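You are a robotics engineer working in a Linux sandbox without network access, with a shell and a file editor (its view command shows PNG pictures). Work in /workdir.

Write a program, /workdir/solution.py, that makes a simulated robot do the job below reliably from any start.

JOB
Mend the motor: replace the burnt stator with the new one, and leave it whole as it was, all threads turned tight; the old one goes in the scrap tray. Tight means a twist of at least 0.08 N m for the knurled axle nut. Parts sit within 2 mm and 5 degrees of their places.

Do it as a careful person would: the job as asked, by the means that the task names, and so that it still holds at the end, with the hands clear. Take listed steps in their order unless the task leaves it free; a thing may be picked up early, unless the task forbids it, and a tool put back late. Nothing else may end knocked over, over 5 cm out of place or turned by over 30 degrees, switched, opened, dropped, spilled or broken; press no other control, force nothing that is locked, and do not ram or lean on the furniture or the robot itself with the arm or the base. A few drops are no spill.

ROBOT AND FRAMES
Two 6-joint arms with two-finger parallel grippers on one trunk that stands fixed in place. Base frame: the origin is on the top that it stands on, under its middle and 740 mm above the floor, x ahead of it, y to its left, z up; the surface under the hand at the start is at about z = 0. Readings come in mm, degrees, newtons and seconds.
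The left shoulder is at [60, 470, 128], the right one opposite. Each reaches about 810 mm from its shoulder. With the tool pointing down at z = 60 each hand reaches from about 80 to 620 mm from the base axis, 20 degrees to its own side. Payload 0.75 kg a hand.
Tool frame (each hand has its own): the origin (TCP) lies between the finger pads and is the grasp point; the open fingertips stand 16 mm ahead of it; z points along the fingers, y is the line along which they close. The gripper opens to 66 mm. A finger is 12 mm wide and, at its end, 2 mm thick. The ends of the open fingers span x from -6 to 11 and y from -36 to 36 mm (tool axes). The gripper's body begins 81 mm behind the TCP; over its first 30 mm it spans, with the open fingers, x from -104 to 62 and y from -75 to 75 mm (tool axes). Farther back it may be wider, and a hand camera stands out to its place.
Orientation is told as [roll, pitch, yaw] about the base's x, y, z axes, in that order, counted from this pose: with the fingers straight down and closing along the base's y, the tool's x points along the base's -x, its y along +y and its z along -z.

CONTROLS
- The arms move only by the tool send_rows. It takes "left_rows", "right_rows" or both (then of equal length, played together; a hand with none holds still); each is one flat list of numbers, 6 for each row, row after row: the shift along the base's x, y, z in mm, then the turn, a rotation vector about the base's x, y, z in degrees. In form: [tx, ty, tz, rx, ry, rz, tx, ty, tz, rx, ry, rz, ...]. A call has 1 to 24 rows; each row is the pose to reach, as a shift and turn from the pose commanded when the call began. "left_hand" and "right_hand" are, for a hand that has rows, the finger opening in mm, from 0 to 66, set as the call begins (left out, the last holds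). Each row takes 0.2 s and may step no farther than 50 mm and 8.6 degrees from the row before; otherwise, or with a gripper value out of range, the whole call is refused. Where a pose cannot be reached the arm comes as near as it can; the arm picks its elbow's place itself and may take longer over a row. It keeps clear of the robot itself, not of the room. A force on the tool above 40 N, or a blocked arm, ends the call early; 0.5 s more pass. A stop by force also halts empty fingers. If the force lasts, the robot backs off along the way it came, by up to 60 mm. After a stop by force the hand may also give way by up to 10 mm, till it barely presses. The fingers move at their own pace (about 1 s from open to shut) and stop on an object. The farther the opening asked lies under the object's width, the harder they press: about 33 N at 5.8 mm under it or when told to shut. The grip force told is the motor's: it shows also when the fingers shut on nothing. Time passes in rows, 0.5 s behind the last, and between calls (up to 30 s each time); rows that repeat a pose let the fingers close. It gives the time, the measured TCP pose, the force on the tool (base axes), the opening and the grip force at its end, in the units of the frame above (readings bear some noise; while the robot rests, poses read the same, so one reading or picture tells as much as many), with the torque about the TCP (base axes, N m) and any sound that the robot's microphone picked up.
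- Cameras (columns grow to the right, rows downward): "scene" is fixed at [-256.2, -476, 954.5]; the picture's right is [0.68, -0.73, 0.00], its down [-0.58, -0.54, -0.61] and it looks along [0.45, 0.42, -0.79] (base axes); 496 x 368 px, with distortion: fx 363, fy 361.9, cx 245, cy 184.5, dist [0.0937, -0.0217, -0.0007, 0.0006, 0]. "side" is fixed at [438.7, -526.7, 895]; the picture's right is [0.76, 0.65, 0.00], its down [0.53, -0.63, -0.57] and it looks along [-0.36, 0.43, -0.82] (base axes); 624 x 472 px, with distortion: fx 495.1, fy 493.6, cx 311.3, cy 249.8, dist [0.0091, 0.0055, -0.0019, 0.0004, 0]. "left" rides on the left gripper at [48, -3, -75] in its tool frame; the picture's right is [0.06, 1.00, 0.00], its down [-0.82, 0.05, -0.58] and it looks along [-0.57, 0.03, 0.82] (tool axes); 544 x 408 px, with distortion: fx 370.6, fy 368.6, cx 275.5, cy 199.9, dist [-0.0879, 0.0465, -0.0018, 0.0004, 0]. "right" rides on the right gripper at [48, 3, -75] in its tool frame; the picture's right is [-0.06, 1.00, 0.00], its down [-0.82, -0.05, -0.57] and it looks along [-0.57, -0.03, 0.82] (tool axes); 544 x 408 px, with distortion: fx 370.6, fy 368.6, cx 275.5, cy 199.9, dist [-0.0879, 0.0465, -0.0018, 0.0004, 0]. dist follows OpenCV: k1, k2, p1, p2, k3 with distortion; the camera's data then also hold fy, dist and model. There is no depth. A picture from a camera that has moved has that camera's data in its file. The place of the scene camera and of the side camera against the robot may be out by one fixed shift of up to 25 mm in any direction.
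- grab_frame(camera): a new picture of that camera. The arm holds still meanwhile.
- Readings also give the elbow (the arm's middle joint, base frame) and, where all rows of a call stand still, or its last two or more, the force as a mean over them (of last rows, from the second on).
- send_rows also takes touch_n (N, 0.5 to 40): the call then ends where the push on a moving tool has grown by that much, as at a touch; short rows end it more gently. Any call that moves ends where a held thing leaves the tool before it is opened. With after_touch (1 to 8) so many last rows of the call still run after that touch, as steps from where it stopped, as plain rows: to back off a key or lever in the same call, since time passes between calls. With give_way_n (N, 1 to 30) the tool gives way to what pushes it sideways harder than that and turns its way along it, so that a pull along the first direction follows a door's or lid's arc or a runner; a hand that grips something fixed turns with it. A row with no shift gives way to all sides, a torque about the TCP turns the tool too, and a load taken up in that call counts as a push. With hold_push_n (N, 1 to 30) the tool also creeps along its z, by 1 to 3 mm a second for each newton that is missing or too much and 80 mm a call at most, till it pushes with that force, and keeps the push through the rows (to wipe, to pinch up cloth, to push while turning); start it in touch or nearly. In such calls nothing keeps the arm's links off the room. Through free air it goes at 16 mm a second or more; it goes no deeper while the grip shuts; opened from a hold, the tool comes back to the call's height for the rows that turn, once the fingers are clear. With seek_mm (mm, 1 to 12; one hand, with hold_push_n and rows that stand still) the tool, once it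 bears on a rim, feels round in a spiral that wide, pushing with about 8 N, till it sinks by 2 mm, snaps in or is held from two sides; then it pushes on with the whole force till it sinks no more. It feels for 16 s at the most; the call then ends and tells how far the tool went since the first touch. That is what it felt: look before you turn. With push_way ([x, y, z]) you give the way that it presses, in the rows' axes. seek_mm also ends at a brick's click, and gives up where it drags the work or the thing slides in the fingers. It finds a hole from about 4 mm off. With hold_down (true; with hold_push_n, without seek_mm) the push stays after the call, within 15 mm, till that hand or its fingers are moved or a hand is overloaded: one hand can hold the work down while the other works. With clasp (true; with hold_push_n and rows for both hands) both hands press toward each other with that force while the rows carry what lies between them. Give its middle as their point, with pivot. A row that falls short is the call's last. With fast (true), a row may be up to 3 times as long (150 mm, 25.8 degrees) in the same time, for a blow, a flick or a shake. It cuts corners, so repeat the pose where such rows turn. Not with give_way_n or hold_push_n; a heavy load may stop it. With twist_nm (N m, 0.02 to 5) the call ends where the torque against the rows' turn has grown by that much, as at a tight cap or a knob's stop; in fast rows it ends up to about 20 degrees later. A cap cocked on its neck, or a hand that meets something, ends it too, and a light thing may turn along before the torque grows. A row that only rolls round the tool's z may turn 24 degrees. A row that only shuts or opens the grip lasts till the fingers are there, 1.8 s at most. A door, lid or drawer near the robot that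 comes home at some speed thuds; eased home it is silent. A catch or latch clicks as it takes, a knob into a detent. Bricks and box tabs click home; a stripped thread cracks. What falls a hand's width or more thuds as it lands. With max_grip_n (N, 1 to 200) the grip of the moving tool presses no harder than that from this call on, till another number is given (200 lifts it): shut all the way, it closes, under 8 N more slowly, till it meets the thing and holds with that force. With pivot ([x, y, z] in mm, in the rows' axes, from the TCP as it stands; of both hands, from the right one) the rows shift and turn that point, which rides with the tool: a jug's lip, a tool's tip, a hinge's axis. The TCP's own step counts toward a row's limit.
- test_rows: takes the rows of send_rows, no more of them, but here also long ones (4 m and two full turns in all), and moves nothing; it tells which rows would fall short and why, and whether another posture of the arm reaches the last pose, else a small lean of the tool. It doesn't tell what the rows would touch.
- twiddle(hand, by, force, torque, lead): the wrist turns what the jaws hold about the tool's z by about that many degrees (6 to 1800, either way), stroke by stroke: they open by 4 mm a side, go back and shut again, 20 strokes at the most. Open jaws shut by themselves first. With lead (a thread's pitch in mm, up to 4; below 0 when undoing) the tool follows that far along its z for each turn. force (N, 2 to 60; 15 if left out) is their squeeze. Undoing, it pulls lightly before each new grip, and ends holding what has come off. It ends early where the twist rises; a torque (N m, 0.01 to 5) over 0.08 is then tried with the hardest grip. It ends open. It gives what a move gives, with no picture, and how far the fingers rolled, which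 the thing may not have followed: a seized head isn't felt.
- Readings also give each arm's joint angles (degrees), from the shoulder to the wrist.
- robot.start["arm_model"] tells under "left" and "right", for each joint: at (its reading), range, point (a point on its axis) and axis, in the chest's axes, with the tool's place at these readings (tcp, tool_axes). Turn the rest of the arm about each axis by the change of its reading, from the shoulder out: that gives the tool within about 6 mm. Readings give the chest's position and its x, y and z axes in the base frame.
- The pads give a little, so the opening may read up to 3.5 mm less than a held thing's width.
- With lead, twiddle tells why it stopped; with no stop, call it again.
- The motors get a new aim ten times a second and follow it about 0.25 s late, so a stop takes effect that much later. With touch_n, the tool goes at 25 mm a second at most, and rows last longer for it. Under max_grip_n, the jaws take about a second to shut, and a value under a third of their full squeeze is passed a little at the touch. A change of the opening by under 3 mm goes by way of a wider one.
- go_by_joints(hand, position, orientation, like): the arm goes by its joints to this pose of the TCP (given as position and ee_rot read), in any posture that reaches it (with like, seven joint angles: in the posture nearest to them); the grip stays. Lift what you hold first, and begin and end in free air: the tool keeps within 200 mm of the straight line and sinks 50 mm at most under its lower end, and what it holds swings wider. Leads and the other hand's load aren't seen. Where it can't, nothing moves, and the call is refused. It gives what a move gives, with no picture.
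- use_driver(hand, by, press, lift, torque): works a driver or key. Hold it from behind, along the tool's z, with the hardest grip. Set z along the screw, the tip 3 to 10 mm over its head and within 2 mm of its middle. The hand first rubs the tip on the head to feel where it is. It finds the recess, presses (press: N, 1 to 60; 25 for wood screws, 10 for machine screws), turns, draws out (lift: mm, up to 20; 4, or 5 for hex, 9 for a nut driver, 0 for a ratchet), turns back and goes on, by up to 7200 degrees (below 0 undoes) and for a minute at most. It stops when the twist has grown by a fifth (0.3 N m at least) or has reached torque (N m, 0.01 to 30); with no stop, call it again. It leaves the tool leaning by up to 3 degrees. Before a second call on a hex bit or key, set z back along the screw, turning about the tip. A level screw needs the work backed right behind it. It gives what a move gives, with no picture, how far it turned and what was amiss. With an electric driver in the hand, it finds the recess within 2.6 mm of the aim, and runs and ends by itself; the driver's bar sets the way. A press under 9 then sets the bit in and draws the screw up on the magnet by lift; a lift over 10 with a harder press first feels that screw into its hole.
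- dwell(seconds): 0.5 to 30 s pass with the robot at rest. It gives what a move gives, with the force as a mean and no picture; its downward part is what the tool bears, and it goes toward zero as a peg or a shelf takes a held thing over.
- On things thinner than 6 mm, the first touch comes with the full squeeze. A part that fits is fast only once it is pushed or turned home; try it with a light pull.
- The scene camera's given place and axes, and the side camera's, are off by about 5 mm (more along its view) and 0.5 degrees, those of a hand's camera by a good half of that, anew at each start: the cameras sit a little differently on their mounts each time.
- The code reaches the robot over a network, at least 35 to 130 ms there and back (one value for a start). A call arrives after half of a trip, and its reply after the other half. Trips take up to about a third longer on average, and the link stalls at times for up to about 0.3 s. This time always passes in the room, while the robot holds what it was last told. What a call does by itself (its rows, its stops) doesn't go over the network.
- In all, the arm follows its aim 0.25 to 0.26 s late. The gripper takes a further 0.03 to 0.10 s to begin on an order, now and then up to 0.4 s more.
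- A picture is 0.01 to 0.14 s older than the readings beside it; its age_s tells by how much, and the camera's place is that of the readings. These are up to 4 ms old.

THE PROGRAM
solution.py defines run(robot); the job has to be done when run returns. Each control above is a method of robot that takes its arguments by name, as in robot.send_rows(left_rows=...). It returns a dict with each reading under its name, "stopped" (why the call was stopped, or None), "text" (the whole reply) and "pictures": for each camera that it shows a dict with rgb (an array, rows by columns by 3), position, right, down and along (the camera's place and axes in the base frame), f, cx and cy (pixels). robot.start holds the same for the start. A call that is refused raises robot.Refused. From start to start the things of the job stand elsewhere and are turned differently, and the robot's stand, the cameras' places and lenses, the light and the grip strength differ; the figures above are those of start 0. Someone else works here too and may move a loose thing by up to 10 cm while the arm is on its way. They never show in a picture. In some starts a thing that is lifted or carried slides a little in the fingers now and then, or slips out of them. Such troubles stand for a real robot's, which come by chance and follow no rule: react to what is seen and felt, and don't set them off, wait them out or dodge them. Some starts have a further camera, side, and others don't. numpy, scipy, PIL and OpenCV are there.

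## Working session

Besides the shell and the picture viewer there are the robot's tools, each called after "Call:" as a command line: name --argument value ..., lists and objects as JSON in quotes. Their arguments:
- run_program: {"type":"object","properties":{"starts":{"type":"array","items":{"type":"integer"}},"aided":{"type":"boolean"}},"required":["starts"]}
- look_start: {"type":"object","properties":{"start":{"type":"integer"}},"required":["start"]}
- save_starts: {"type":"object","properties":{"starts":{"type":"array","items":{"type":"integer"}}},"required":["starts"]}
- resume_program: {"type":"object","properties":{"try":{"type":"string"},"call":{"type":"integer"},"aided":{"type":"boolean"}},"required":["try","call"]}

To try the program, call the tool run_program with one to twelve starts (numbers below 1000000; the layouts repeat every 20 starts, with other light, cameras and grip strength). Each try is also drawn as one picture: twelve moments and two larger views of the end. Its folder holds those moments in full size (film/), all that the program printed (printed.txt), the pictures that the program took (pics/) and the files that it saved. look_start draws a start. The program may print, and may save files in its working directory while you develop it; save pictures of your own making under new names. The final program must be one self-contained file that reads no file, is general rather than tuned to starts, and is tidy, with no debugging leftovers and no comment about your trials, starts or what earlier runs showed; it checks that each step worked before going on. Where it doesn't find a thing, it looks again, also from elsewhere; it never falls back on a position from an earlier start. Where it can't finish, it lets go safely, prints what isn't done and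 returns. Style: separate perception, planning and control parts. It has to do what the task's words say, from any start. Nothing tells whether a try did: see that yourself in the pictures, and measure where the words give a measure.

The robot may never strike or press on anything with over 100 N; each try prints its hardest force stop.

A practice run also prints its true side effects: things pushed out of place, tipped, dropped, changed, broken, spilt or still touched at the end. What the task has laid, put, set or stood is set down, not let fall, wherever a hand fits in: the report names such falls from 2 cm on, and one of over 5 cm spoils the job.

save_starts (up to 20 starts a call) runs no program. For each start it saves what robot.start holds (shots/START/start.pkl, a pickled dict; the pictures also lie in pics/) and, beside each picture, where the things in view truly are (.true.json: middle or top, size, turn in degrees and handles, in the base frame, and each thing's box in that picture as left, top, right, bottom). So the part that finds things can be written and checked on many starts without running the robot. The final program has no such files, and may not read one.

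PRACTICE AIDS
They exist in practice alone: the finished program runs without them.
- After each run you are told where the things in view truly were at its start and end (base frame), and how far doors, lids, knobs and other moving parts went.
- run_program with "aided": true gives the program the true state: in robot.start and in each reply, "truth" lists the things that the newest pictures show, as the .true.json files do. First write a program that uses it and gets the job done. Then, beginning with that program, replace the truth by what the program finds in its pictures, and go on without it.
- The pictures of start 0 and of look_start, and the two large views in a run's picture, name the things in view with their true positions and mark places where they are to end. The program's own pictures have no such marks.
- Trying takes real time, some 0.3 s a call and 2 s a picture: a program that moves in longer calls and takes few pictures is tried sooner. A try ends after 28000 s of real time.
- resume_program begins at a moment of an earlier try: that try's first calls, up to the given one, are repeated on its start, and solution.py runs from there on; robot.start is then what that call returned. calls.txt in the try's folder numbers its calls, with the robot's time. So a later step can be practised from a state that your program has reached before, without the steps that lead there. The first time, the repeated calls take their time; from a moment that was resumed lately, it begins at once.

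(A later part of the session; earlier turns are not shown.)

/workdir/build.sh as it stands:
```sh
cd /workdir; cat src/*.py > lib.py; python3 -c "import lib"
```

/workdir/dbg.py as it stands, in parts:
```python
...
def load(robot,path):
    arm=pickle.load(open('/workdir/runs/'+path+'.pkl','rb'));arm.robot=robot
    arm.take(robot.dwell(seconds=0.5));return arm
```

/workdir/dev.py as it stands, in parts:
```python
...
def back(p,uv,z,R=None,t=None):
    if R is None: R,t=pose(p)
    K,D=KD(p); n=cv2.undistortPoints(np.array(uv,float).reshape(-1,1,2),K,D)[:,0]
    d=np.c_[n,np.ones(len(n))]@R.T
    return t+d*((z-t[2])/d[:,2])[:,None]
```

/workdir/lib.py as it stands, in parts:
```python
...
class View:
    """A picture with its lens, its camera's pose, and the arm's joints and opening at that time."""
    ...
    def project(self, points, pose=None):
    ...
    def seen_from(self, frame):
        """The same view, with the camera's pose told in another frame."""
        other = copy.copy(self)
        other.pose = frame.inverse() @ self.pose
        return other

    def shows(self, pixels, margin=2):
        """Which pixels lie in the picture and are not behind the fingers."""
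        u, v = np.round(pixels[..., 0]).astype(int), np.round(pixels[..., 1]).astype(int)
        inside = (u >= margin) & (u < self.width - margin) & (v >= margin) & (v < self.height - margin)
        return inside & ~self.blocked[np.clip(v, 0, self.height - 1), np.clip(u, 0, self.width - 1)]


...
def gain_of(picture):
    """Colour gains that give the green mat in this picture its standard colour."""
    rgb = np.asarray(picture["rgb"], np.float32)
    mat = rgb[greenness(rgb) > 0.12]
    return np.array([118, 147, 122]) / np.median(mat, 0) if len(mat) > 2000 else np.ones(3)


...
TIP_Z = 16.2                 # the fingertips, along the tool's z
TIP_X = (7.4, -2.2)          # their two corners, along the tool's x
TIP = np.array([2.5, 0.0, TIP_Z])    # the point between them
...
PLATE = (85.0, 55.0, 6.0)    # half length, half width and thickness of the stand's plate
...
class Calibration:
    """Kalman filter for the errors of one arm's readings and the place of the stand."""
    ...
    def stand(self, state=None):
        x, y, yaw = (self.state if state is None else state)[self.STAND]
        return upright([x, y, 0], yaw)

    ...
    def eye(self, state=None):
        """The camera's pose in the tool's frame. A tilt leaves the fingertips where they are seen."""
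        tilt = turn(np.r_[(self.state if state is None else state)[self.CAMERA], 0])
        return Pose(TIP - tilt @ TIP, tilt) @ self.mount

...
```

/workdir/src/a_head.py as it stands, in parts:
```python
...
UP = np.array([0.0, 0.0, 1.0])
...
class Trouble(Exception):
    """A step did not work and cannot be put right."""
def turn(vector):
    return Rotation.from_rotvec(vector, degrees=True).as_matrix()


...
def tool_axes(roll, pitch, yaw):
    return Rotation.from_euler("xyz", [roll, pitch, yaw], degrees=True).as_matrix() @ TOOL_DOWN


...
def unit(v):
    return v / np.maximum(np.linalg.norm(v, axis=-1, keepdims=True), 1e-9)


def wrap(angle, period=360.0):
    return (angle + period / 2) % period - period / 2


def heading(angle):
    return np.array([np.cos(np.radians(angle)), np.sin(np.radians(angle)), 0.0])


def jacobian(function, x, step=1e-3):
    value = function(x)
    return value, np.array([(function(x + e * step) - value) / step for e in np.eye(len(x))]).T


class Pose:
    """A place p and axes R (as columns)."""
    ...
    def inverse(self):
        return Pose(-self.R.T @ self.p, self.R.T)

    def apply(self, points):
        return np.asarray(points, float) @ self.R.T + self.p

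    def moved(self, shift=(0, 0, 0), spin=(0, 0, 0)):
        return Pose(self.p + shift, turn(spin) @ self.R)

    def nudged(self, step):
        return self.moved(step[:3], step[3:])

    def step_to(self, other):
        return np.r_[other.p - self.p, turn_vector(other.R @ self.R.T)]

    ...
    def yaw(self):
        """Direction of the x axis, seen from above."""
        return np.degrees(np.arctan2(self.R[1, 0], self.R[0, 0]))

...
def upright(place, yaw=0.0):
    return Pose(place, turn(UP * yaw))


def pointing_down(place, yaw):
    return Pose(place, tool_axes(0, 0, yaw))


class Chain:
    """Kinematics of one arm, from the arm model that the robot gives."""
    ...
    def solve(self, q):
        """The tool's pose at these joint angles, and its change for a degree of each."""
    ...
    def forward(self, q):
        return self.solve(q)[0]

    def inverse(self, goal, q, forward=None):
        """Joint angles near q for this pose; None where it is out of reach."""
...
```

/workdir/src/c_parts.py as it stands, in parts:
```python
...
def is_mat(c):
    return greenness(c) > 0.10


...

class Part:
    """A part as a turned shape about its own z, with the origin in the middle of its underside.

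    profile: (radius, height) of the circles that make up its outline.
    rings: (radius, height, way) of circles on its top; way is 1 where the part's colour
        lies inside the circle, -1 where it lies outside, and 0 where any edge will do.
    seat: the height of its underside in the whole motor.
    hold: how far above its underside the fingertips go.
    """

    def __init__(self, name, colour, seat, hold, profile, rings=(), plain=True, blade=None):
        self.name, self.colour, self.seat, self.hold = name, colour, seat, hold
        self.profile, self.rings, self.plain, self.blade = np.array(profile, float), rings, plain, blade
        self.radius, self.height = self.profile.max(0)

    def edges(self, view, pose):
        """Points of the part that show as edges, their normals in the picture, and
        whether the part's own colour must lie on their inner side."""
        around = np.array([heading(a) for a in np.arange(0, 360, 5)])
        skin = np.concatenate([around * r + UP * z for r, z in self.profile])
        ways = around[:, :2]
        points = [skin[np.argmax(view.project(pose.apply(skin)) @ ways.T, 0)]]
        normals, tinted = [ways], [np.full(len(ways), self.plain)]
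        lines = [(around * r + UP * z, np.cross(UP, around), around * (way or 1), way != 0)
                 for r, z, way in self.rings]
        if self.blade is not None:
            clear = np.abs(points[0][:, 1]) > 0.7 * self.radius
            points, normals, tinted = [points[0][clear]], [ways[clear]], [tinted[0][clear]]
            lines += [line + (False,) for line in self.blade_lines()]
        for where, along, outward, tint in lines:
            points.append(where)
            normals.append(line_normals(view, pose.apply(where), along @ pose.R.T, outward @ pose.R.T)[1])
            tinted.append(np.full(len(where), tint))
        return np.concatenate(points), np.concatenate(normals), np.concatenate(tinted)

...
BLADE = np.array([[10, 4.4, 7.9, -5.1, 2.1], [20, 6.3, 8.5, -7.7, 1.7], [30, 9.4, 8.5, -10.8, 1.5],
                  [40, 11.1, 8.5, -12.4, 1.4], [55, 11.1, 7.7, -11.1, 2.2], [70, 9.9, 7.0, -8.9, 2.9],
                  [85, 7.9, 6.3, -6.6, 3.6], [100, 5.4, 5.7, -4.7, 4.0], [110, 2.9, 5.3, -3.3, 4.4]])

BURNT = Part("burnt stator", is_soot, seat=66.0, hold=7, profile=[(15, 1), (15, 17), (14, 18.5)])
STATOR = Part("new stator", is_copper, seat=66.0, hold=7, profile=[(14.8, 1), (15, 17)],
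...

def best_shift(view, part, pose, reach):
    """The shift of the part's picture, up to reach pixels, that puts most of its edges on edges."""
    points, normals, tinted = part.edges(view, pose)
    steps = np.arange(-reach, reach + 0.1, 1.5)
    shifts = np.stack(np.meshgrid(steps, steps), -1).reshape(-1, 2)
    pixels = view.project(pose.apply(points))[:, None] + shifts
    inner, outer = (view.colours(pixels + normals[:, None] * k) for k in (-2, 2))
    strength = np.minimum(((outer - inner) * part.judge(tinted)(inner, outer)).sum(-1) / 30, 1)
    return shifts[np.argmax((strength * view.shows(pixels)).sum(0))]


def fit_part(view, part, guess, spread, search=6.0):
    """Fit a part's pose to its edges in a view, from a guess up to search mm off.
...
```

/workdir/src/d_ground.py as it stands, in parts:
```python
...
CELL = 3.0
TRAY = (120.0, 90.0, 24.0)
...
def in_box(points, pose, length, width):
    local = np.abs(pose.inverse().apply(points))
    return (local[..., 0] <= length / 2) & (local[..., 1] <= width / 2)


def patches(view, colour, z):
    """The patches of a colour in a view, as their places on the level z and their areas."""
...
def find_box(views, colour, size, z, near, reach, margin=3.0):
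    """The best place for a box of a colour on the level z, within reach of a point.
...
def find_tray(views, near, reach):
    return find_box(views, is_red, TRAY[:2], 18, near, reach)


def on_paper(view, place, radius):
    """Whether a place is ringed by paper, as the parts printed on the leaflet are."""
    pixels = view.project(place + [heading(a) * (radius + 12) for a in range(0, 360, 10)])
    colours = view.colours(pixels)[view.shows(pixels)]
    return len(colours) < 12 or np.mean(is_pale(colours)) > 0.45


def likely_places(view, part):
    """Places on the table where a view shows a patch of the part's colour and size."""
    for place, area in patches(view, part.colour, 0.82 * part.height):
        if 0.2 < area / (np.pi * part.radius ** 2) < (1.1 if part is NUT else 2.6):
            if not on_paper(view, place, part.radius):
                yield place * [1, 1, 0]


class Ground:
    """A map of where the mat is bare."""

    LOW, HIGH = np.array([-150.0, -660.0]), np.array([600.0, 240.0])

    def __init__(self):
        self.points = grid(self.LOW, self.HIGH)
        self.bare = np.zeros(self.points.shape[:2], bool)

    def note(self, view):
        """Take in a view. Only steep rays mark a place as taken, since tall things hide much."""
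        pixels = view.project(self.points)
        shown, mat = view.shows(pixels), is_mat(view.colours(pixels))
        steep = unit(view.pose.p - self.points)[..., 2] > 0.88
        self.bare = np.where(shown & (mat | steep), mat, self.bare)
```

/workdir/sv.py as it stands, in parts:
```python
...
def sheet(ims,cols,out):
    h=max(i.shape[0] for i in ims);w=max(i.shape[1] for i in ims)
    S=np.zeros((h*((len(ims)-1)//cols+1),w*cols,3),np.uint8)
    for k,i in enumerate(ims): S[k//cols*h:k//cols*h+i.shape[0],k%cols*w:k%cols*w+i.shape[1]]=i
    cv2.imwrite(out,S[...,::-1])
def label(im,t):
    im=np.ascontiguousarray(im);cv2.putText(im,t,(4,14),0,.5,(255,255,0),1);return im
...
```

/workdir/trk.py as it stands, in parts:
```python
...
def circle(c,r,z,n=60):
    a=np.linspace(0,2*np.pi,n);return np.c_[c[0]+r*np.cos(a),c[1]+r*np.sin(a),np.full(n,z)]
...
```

```bash
cd /workdir && python3 - <<'E'
s=open('src/c_parts.py').read()
a=s.index('class Part:');b=s.index('    def edges(')
s=s[:a]+'''class Part:
    """A part as a turned shape about its own z, with the origin in the middle of its underside.

    seat: the height of its underside in the whole motor.
    entry: the height of its underside where it has to be centred to slide on.
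    hold: how far above its underside the fingertips go.
    profile: (radius, height) of the circles that make up its outline.
    rings: (radius, height, way) of circles on its top; way is 1 where the part's colour
        lies inside the circle, -1 where it lies outside, and 0 where any edge will do.
    plain: whether it has its colour all along its outline.
    """

    def __init__(self, name, colour, seat, entry, hold, profile, rings=(), plain=False, blade=None):
        self.name, self.colour, self.seat, self.entry, self.hold = name, colour, seat, entry, hold
        self.profile, self.rings, self.plain, self.blade = np.array(profile, float), rings, plain, blade
        self.radius = self.profile[:, 0].max()
        self.height = max(circle[1] for circle in list(profile) + list(rings))
        self.opening = 2 * self.radius + (14 if blade is None else 19)

'''+s[b:]
a=s.index('BURNT = Part');b=s.index('def best_shift')
s=s[:a]+'''AXLE_TIP = 119.0
BURNT = Part("burnt stator", is_soot, 66.0, 88, 7, [(15, 1), (15, 17), (14, 18.5)], plain=True)
STATOR = Part("new stator", is_copper, 66.0, 88, 7, [(14.8, 1), (15, 17)],
              [(14.4, 17.3, 1), (8.6, 17.3, -1), (6.6, 17.7, 0)])
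BELL = Part("bell", is_purple, 66.4, 98, 9, [(18.45, 0), (18.45, 21.2), (17.7, 23.2)], [(7.9, 26, -1), (2.7, 26, 0)])
PROPELLER = Part("propeller", is_pale, 92.3, AXLE_TIP, 2, [(7.9, 0), (7.9, 10)], [(7.9, 10, 0), (2.7, 10, 0)],
                 blade=BLADE)
BEARING = Part("thrust bearing", is_red, 102.3, AXLE_TIP, 2, [(8.7, 0.3), (8.7, 7.3), (8, 8)], [(6, 8, -1)], plain=True)
NUT = Part("axle nut", is_not_mat, 110.6, AXLE_TIP, 3.2,
           [(8.7, 0), (8.7, 12), (7.9, 14), (7.8, 16), (6.7, 19), (5, 22), (3, 24), (0.5, 25)])


'''+s[b:]
s+='''

def fit_seated(view, part, stand, z, yaw):
    """A part that sits on the axle at about the height z, or None."""
    pose, share, count = fit_part(view, part, upright(stand.p + UP * z, yaw),
                                  [3, 3, 0, 0, 0, 10 * (part is PROPELLER)], search=4)
    return pose if share > 0.45 and count >= 25 else None


def fit_standing(view, part, guess, search):
    """A part that stands on the table near a guess, or None."""
    if part is NUT:
        domes = [place * [1, 1, 0] + UP * guess.p[2] for place in likely_places(view, part, guess.p[2])]
        return next((upright(place) for place in domes if np.linalg.norm(place - guess.p) < search), None)
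    pose, share, count = fit_part(view, part, guess, [6, 6, 0, 0, 0, 6 * (part is PROPELLER)], search)
    return pose if share > 0.5 and count >= 25 else None


def fit_held(view, part, tool, hold):
    """A held part's pose in the tool's frame, starting from the last one; None if unclear."""
    for search, spread in ((3, [1.5, 0.3, 1.2, 0.3, 3, 1]), (9, [5, 0.3, 5, 0.3, 12, 1])):
        pose, share, count = fit_part(view.seen_from(tool), part, hold, spread, search)
        if share > 0.55 and count >= 25:
            return pose
    return None


def part_shadow(view, part, pose):
    """The pixels that a part covers."""
    mask = np.zeros(view.blocked.shape, np.uint8)
    shapes = [[heading(a) * (part.radius + 1.5) + UP * z for a in range(0, 360, 30) for z in (0, part.height)]]
    if part is PROPELLER:
        shapes += [[[x + dx, y, 5] for dx in (0, 19) for y in (-15, 15)] for x in range(-114, 114, 19)]
    for shape in shapes:
        cv2.fillConvexPoly(mask, cv2.convexHull(np.round(view.project(pose.apply(shape))).astype(np.int32)), 1)
    return mask > 0
'''
open('src/c_parts.py','w').write(s)

s=open('src/d_ground.py').read()
a=s.index('def on_paper');b=s.index('class Ground')
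s=s[:a]+'''def likely_places(view, part, level=0.0):
    """Places where a view shows a patch of the part's colour and size with mat around it.

    The mat tells the parts from their likenesses on the leaflet.
    """
    largest, least_mat = {NUT: (1.1, 0.6), BURNT: (2.6, 0.6)}.get(part, (2.6, 0.35))
    for place, area in patches(view, part.colour, level + 0.82 * part.height):
        if 0.2 < area / (np.pi * part.radius ** 2) < largest:
            ring = view.project(place + [heading(a) * (part.radius + 10) for a in range(0, 360, 10)])
            colours = view.colours(ring)[view.shows(ring)]
            if len(colours) >= 12 and np.mean(is_mat(colours)) > least_mat:
                yield place * [1, 1, 0] + UP * level


def find_standing(view, part, near):
    """The poses in which a view seems to show a part standing on the table."""
    if part is PROPELLER:
        guess, score = find_box([view], is_pale, (190, 12), 6, near, 350, margin=12)
        guesses = [guess] if score > 0.4 else []
    else:
        guesses = [upright(place) for place in likely_places(view, part)]
    fits = [fit_standing(view, part, guess, 12 if part is PROPELLER else 5) for guess in guesses]
    return [pose for pose in fits if pose is not None]


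'''+s[b:]
open('src/d_ground.py','w').write(s)
E
cat > src/e_plan.py <<'E'


# =============================================================================
# Planning
# =============================================================================

CARRY = 165.0                # height of the fingertips between places
WORK_YAW = 90.0              # the hand's yaw at the motor, which gives the best view of the stand
# Places of the hand, each with its yaw, from which its camera sees all that it can reach.
SURVEY = [(330, -470, 315, 80), (220, -350, 315, 100), (60, -290, 315, 90), (70, -170, 300, 80), (250, -200, 300, 100)]


def hand_at(point, yaw, offset=TIP[0]):
    """The tool pointing down with its fingertips at a point, which lies offset along the tool's x."""
    axes = tool_axes(0, 0, yaw)
    return Pose(point - axes @ [offset, 0, TIP_Z], axes)


def hand_yaw(tool):
    return wrap(tool.yaw + 180)


def carrying(hold, place, yaw):
    """The tool's pose, at about this yaw, that stands a held part upright at a place."""
    axes = tool_axes(0, 0, yaw)
    axis = axes @ hold.R[:, 2]
    axes = turn(unit(np.cross(axis, UP)) * np.degrees(np.arccos(np.clip(axis[2], -1, 1)))) @ axes
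    return Pose(place - axes @ hold.p, axes)


def hand_outline(opening):
    """Points on the fingers and points on the gripper's body, in the tool's frame."""
    fingers = [[x, side * min(opening / 2 + 2.6 + 0.42 * s, 75), TIP_Z - s] for side in (-1, 1)
               for s in (0, 12, 25, 45, 70) for x in (TIP_X[0] + 0.21 * s, TIP_X[1] - 0.35 * s)]
    body = [[x, y, -81] for x in np.linspace(-104, 62, 9) for y in np.linspace(-75, 75, 8)]
    camera = [[x, y, -62] for x in (35, 55, 75) for y in (-22, 0, 22)]
    return np.array(fingers), np.array(body + camera)


class Space:
    """How much room there is, at several heights, over each place of the table.

    What is neither bare mat nor a known thing is taken to rise away from the robot, as the leaflet does.
    """

    LEVELS = np.array([0, 9, 27, 42, 75, 95, 125, 155, 200])

    def __init__(self, ground, shoulder, stand, motor, tray, parts, cleared=()):
        """motor lists the parts on the axle; parts and cleared give poses on the table, to avoid or to ignore."""
        self.shoulder, self.stand, self.points = shoulder, stand, ground.points
        things = [(self.disc(shoulder, 112), 15), (self.disc(shoulder, 70), 300), (self.disc([0, 0], 58), 110),
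                  (self.box(upright([-90, 0, 0]), 150, 64), 300),
                  (self.box(stand, 2 * PLATE[0] + 4, 2 * PLATE[1] + 4), 8), (self.box(stand, 150, 70), 40),
                  (self.disc(stand.p, 23), 94), (self.disc(stand.p, 10), 136 if NUT in motor else AXLE_TIP + 2),
                  (self.box(tray, TRAY[0] + 6, TRAY[1] + 6) & ~self.box(tray, TRAY[0] - 16, TRAY[1] - 16), TRAY[2])]
        things += [(self.footprint(part, pose), part.height) for part, pose in parts.items()]
        if PROPELLER in motor:
            things.append((self.footprint(PROPELLER, stand), 103))
        self.tray = self.box(tray, TRAY[0] + 16, TRAY[1] + 16)
        known = np.any([mask for mask, _ in things] + [self.tray]
                       + [self.footprint(part, pose, 8) for part, pose in cleared], 0)
        bare = cv2.morphologyEx(ground.bare.astype(np.uint8), cv2.MORPH_OPEN, np.ones((5, 5), np.uint8)) > 0
        rows = np.arange(len(bare))[:, None]
        last_bare = np.maximum.accumulate(np.where(bare | known, rows, -1), 0)
        height = np.where(bare | known, 0.0, 5 + 1.4 * CELL * (rows - last_bare) * (last_bare >= 0))
        for mask, top in things:
            height = np.maximum(height, mask * top)
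        self.distance = np.array([CELL * cv2.distanceTransform((height <= z).astype(np.uint8), cv2.DIST_L2, 5)
                                  for z in self.LEVELS])

    def disc(self, centre, radius):
        return np.linalg.norm(self.points[..., :2] - centre[:2], axis=-1) <= radius

    def box(self, pose, length, width):
        return in_box(self.points, pose, length, width)

    def footprint(self, part, pose, margin=2):
        if part is PROPELLER:
            return self.box(pose, 228 + 2 * margin, 24 + 2 * margin)
        return self.disc(pose.p, part.radius + margin)

    def cells(self, points):
        index = np.round((points[..., :2] - Ground.LOW) / CELL).astype(int)
        return tuple(np.moveaxis(np.clip(index, 0, np.array(self.tray.shape) - 1), -1, 0))

    def room(self, points):
        """The least distance from a set of points (the last axis but one) to anything as high as they are."""
        level = np.maximum(np.searchsorted(self.LEVELS, points[..., 2] - 3, "right") - 1, 0)
        return self.distance[(level,) + self.cells(points)].min(-1)

    def hand_score(self, part, places, yaw):
        """How well the hand fits around a part at each place, with this yaw; below 0 it does not."""
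        hand = hand_at(UP * part.hold, yaw)
        fingers, body = (self.room(places[:, None] + hand.apply(points)) for points in hand_outline(part.opening))
        away = places - self.shoulder
        wrist = np.abs(wrap(np.degrees(np.arctan2(away[:, 1], away[:, 0])) - yaw))
        score = np.minimum(2.5 * fingers, np.minimum(body, 30)) - 1
        return np.where(wrist < 160, score, -100)

    def best_yaw(self, part, place, yaws=range(-90, 270, 15)):
        """The yaw of the hand, among these, that leaves the most room to grip a part."""
        return max(yaws, key=lambda yaw: self.hand_score(part, place[None], yaw)[0] - 0.03 * abs(yaw - WORK_YAW))

    def parking(self, part):
        """A free place near the stand to set a part down, as its pose with the hand's yaw."""
        reach = np.linalg.norm((self.points - self.shoulder)[..., :2], axis=-1)
        usable = (reach > 190) & (reach < 480) & (self.distance[0] > 15) & ~self.tray
        places = self.points[::3, ::3][usable[::3, ::3]]
        if not len(places):
            raise Trouble("there is no free place on the table")
        sweep = 114 if part is PROPELLER else 45
        way = self.stand.p + (places[:, None] - self.stand.p) * np.linspace(0.3, 1, 6)[:, None] + UP * (CARRY - 5)
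        base = np.minimum(self.room(way) - sweep, 30) - 0.04 * np.linalg.norm(places - self.stand.p, axis=-1)
        best = -np.inf, None
        for yaw in range(0, 181, 15):
            line = np.linspace(-106, 106, 15) if part is PROPELLER else np.zeros(1)
            free = self.room(places[:, None] + line[:, None] * heading(yaw)) - max(part.radius, 12)
            score = (base + 1.5 * np.minimum(free, 38) + self.hand_score(part, places, yaw)
                     - 100 * (free < 10) - 0.06 * abs(yaw - WORK_YAW))
            if score.max() > best[0]:
                best = score.max(), upright(places[score.argmax()], yaw)
        return best[1]
E
cat > src/f_arm.py <<'E'


# =============================================================================
# Control: one arm
# =============================================================================

class Arm:
    """Moves the tool to true poses, making up for the joints' friction and sag.

    A joint follows its command only once that lies at the edge of a dead band.
    slack is where in the band each command lies, and sag is what it lacks beyond that.
    """

    BAND = np.array([0.3, 2.2, 1.0, 0.45, 0.35, 0.65])

    def __init__(self, robot, side):
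        self.robot, self.side = robot, side
        start = robot.start
        chest = Pose(start["chest position"], np.array(start["chest axes"], float).T)
        self.chain = Chain(start["arm_model"][side], chest)
        self.shoulder = self.chain.points[0] * [1, 1, 0]
        self.calibration = Calibration(self.chain)
        self.gain = gain_of(start["pictures"][side])
        self.take(start)
        self.calibration.mount = self.reading.inverse() @ View(start["pictures"][side]).pose
        self.aim = self.chain.inverse(pointing_down(self.reading.p, 0), self.q)
        self.slack, self.sag = np.zeros(6), self.aim - self.q

    def take(self, reply):
        """Take in the readings of a reply."""
        side = self.side
        self.reading = Pose(reply[side + "_position"], tool_axes(*reply[side + "_ee_rot"]))
        coarse = np.array(reply[side + "_joint angles"], float)[Chain.JOINTS]
        fine = self.chain.inverse(self.reading, coarse)
        self.q = coarse if fine is None or np.abs(fine - coarse).max() > 2 else fine
        self.opening = reply[side + "_grip_width"]
        self.force = np.array(reply[side + "_force"], float)
        self.twist = reply[side + "_torque"][2]
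        self.stopped = reply.get("stopped")

    @property
    def tool(self):
        return self.calibration.tool(self.q)

    @property
    def tip(self):
        return self.tool.apply(TIP)

    def joints_for(self, goal, near):
        q = self.chain.inverse(goal, near, self.calibration.tool)
        if q is None or np.any(q < self.chain.range[:, 0] + 1) or np.any(q > self.chain.range[:, 1] - 1):
            raise Trouble("a pose is out of reach")
        return q

    def aims_for(self, path, relax):
        """The commands that take the joints along a path, in steps that the robot allows."""
        slack, last, aims = self.slack, self.q, [self.aim]
        for q in path:
            moving = np.abs(q - last) > 0.02
            slack = np.where(moving, np.sign(q - last) * self.BAND / 2, slack * (1 - relax))
            last = np.where(moving, q, last)
            before, aim = aims[-1], q + slack + self.sag
            step = self.chain.forward(before).step_to(self.chain.forward(aim))
            only_rolls = np.abs(aim - before)[:5].max() < 0.01
            count = int(max(np.linalg.norm(step[:3]) / 46, np.linalg.norm(step[3:]) / (23 if only_rolls else 8))) + 1
            aims += [before + (aim - before) * (k + 1) / count for k in range(count)]
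        return aims[1:]

    def play(self, path, opening=None, relax=0.0, touching=False, **options):
        """Take the joints through the angles in path. False if the move was stopped.

        Where the tool may be touching something, a shortfall is not put down to sag.
        """
        aims = self.aims_for(path, relax)
        if opening is not None:
            options[self.side + "_hand"] = float(opening)
        for k in range(0, len(aims), 24):
            command = self.chain.forward(self.aim)
            rows = [command.step_to(self.chain.forward(aim)) for aim in aims[k:k + 24]]
            options[self.side + "_rows"] = [float(x) for x in np.ravel(rows)]
            self.take(self.robot.send_rows(**options))
            self.aim = self.q if self.stopped else aims[k:k + 24][-1]
            if self.stopped:
                break
        lag = self.aim - self.q - self.sag
        self.slack = np.clip(lag, -self.BAND / 2, self.BAND / 2)
        if not (touching or self.stopped):
            self.sag = self.sag + lag - self.slack
        return not self.stopped

    def move(self, goal, stride=20.0, **options):
        """Go straight toward a pose, stride mm a row. False if the move was stopped."""
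        start = self.tool
        swing = wrap(bearing_of(goal.p - self.shoulder) - bearing_of(start.p - self.shoulder))
        spin = self.q[5] + swing - wrap(self.q[5] + swing - (goal.yaw - start.yaw))
        rest = start.moved(spin=UP * spin).step_to(goal)
        count = int(max(np.linalg.norm(rest[:3]) / stride, (abs(spin) + np.linalg.norm(rest[3:])) / 6.5)) + 1
        path = [self.q]
        for share in np.arange(1, count + 1) / count:
            path.append(self.joints_for(start.moved(spin=UP * spin * share).nudged(rest * share), path[-1]))
        return self.play(path[1:], **options)

    def glide(self, goal):
        """Come down on a pose in ever shorter moves, so that the heavy joints need not turn back."""
        for height in (14, 7, 3, 0):
            if self.tool.p[2] - goal.p[2] > height + 1.5 or not height:
                if not self.move(goal.moved(UP * height), stride=4 + height):
                    return False
        return True

    def settle(self, goal, across=0.6, along=1.2, lean=0.8, tries=8):
        """Creep up to a pose until it is within the tolerances, moving few joints."""
        tolerance = np.array([across, across, along, lean, lean, 2 * lean])
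        if np.abs(self.tool.step_to(goal)).max() > 8:
            self.move(goal, stride=8)
        for _ in range(tries):
            error = self.tool.step_to(goal) / tolerance
            if np.abs(error).max() <= 1 or self.stopped:
                break
            J = self.chain.solve(self.q)[1] / tolerance[:, None]
            best = np.inf, None
            for choice in range(1, 64):
                free = np.array([choice >> i & 1 for i in range(6)], bool)
                step = np.zeros(6)
                step[free] = np.linalg.lstsq(J[:, free], error, rcond=None)[0]
                reversal = free & (step * self.slack < 0)
                cost = (np.sum((error - J @ step) ** 2) + free @ [0.05, 0.4, 0.3, 0.05, 0.05, 0.02]
                        + reversal @ [0.02, 0.6, 0.2, 0.02, 0.02, 0.0])
                if cost < best[0]:
                    best = cost, step
            self.play([self.q + best[1]], relax=0.6)

    def lower(self, goal, beyond=6.0):
        """Lower the tool until it bears on something, at most beyond mm under the goal, and ease off.

        Returns how far above the goal it came to rest.
        """
        height = self.tool.p[2] - goal.p[2]
        while height > -beyond:
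            height = max(height - 3, -beyond)
            going = self.move(goal.moved(UP * height), stride=4, touching=True)
            if not going or self.tool.p[2] - goal.p[2] > height + 4.5:
                break
        rest = self.tool.p[2] - goal.p[2]
        self.play([self.q], relax=0.5, touching=True)
        return rest

    def rise(self, height, stride=6.0):
        """Go straight up till the fingertips are at this height."""
        climb = height - self.tip[2]
        return climb < 1 or self.move(self.tool.moved(UP * climb), stride, touching=True)

    def grip(self, opening, force=200):
        """Set the fingers, and wait until they are there."""
        rows = 4 + int(abs(opening - self.opening) / 14)
        self.play([self.q] * rows, opening, touching=True, max_grip_n=force)

    def roll(self, angle):
        """Turn the hand about its own axis; a positive angle is clockwise from above."""
        count = int(abs(angle) / 21) + 1
        return self.play([self.q + np.eye(6)[5] * angle * (k + 1) / count for k in range(count)], touching=True)

    def look(self):
        """A picture of the hand's camera."""
        picture = self.robot.grab_frame(camera=self.side)["pictures"][self.side]
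        view = View(picture, self.gain, self.q, self.opening)
        self.calibration.place(view)
        return view
E
python3 - <<'E'
s=open('/workdir/src/a_head.py').read()
s=s.replace('''def jacobian(''','''def bearing_of(vector):
    return np.degrees(np.arctan2(vector[1], vector[0]))


def jacobian(''').replace("return np.degrees(np.arctan2(self.R[1, 0], self.R[0, 0]))","return bearing_of(self.R[:, 0])")
open('/workdir/src/a_head.py','w').write(s)
E
sh build.sh; cat > t14.py <<'E'
from ov import *
import time
O=pickle.load(open('sur.pkl','rb'));ims=[]
for name,C,V,T,off,S in O:
    G=Ground()
    for v in V: G.note(v)
    sh=np.array([60,-470,0.]);tray,_=find_tray(V,np.array([200,-250,0]),330)
    st=[p for v in V for p in find_standing(v,STATOR,sh)];parts={STATOR:st[-1]}
    motor=[BURNT,BELL,PROPELLER,BEARING,NUT];t0=time.time()
    for P in(PROPELLER,NUT,BEARING,BELL):
        parts[P]=Space(G,sh,C.stand(),motor,tray,parts).parking(P)
    sp=Space(G,sh,C.stand(),[],tray,{k:v for k,v in parts.items() if k is not STATOR},[(STATOR,parts[STATOR])])
    y=sp.best_yaw(STATOR,parts[STATOR].p);y2=sp.best_yaw(BURNT,tray.p+UP*4)
    print(name,len(st),'%.2f'%(time.time()-t0),[(P.name[:4],*p.p[:2].round().astype(int).tolist(),round(p.yaw)) for P,p in parts.items()],'stator yaw',y,sp.hand_score(STATOR,parts[STATOR].p[None],y),'tray',y2,sp.hand_score(BURNT,tray.p[None]+UP*4,y2))
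    sp=Space(G,sh,C.stand(),motor,tray,parts)
    im=(sp.distance==0).sum(0)*28
    ims.append(label(np.dstack([im[::-1,::-1].astype(np.uint8)]*3)+np.uint8([0,1,0])*0,name))
sheet([cv2.convertScaleAbs(255*(i/255)**.5) for i in ims],5,'v/a.png')
E
python3 t14.py
```

```text
start20 3 0.82 [('new ', 63, -280, 0), ('prop', 219, -21, 90), ('axle', 219, -192, 90), ('thru', -15, -201, 90), ('bell', -15, -273, 90)] stator yaw 90 [29.] tray 30 [26.59]
start21 3 0.73 [('new ', 82, -189, 0), ('prop', 192, -300, 0), ('axle', 237, -30, 90), ('thru', -6, -201, 90), ('bell', 21, -273, 90)] stator yaw 105 [29.] tray 45 [29.]
start22 5 0.73 [('new ', 199, -102, 0), ('prop', 246, -30, 105), ('axle', 228, -183, 90), ('thru', 147, -228, 90), ('bell', 210, -246, 90)] stator yaw 75 [29.] tray 0 [29.]
start23 4 0.66 [('new ', 135, -147, 0), ('prop', 75, -228, 120), ('axle', 156, -228, 90), ('thru', -15, -201, 90), ('bell', 12, -264, 90)] stator yaw 75 [29.] tray 60 [29.]
start24 5 0.76 [('new ', 186, -105, 0), ('prop', 282, -282, 90), ('axle', 30, -201, 90), ('thru', 57, -255, 90), ('bell', -15, -255, 90)] stator yaw 165 [29.] tray 45 [29.]
start25 2 0.88 [('new ', 38, -195, 0), ('prop', 309, -66, 90), ('axle', 84, -255, 90), ('thru', 300, -237, 90), ('bell', 147, -282, 90)] stator yaw 90 [29.] tray 90 [29.]
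start26 4 0.72 [('new ', 162, -191, 0), ('prop', 48, -210, 105), ('axle', -15, -246, 90), ('thru', 282, -282, 120), ('bell', 282, -363, 90)] stator yaw 90 [29.] tray 135 [29.]
start27 4 0.58 [('new ', 176, -138, 0), ('prop', 21, -210, 90), ('axle', 264, -300, 90), ('thru', 219, -345, 90), ('bell', 282, -363, 75)] stator yaw -75 [16.38] tray 75 [29.]
start28 3 0.75 [('new ', 129, -98, 0), ('prop', 228, -246, 120), ('axle', 39, -201, 90), ('thru', 102, -228, 90), ('bell', 21, -264, 90)] stator yaw -30 [29.] tray 60 [17.59]
start29 4 0.46 [('new ', 220, -97, 0), ('prop', 255, -282, 90), ('axle', 12, -201, 90), ('thru', 156, -291, 90), ('bell', 21, -273, 90)] stator yaw 120 [25.36] tray 90 [29.]
```

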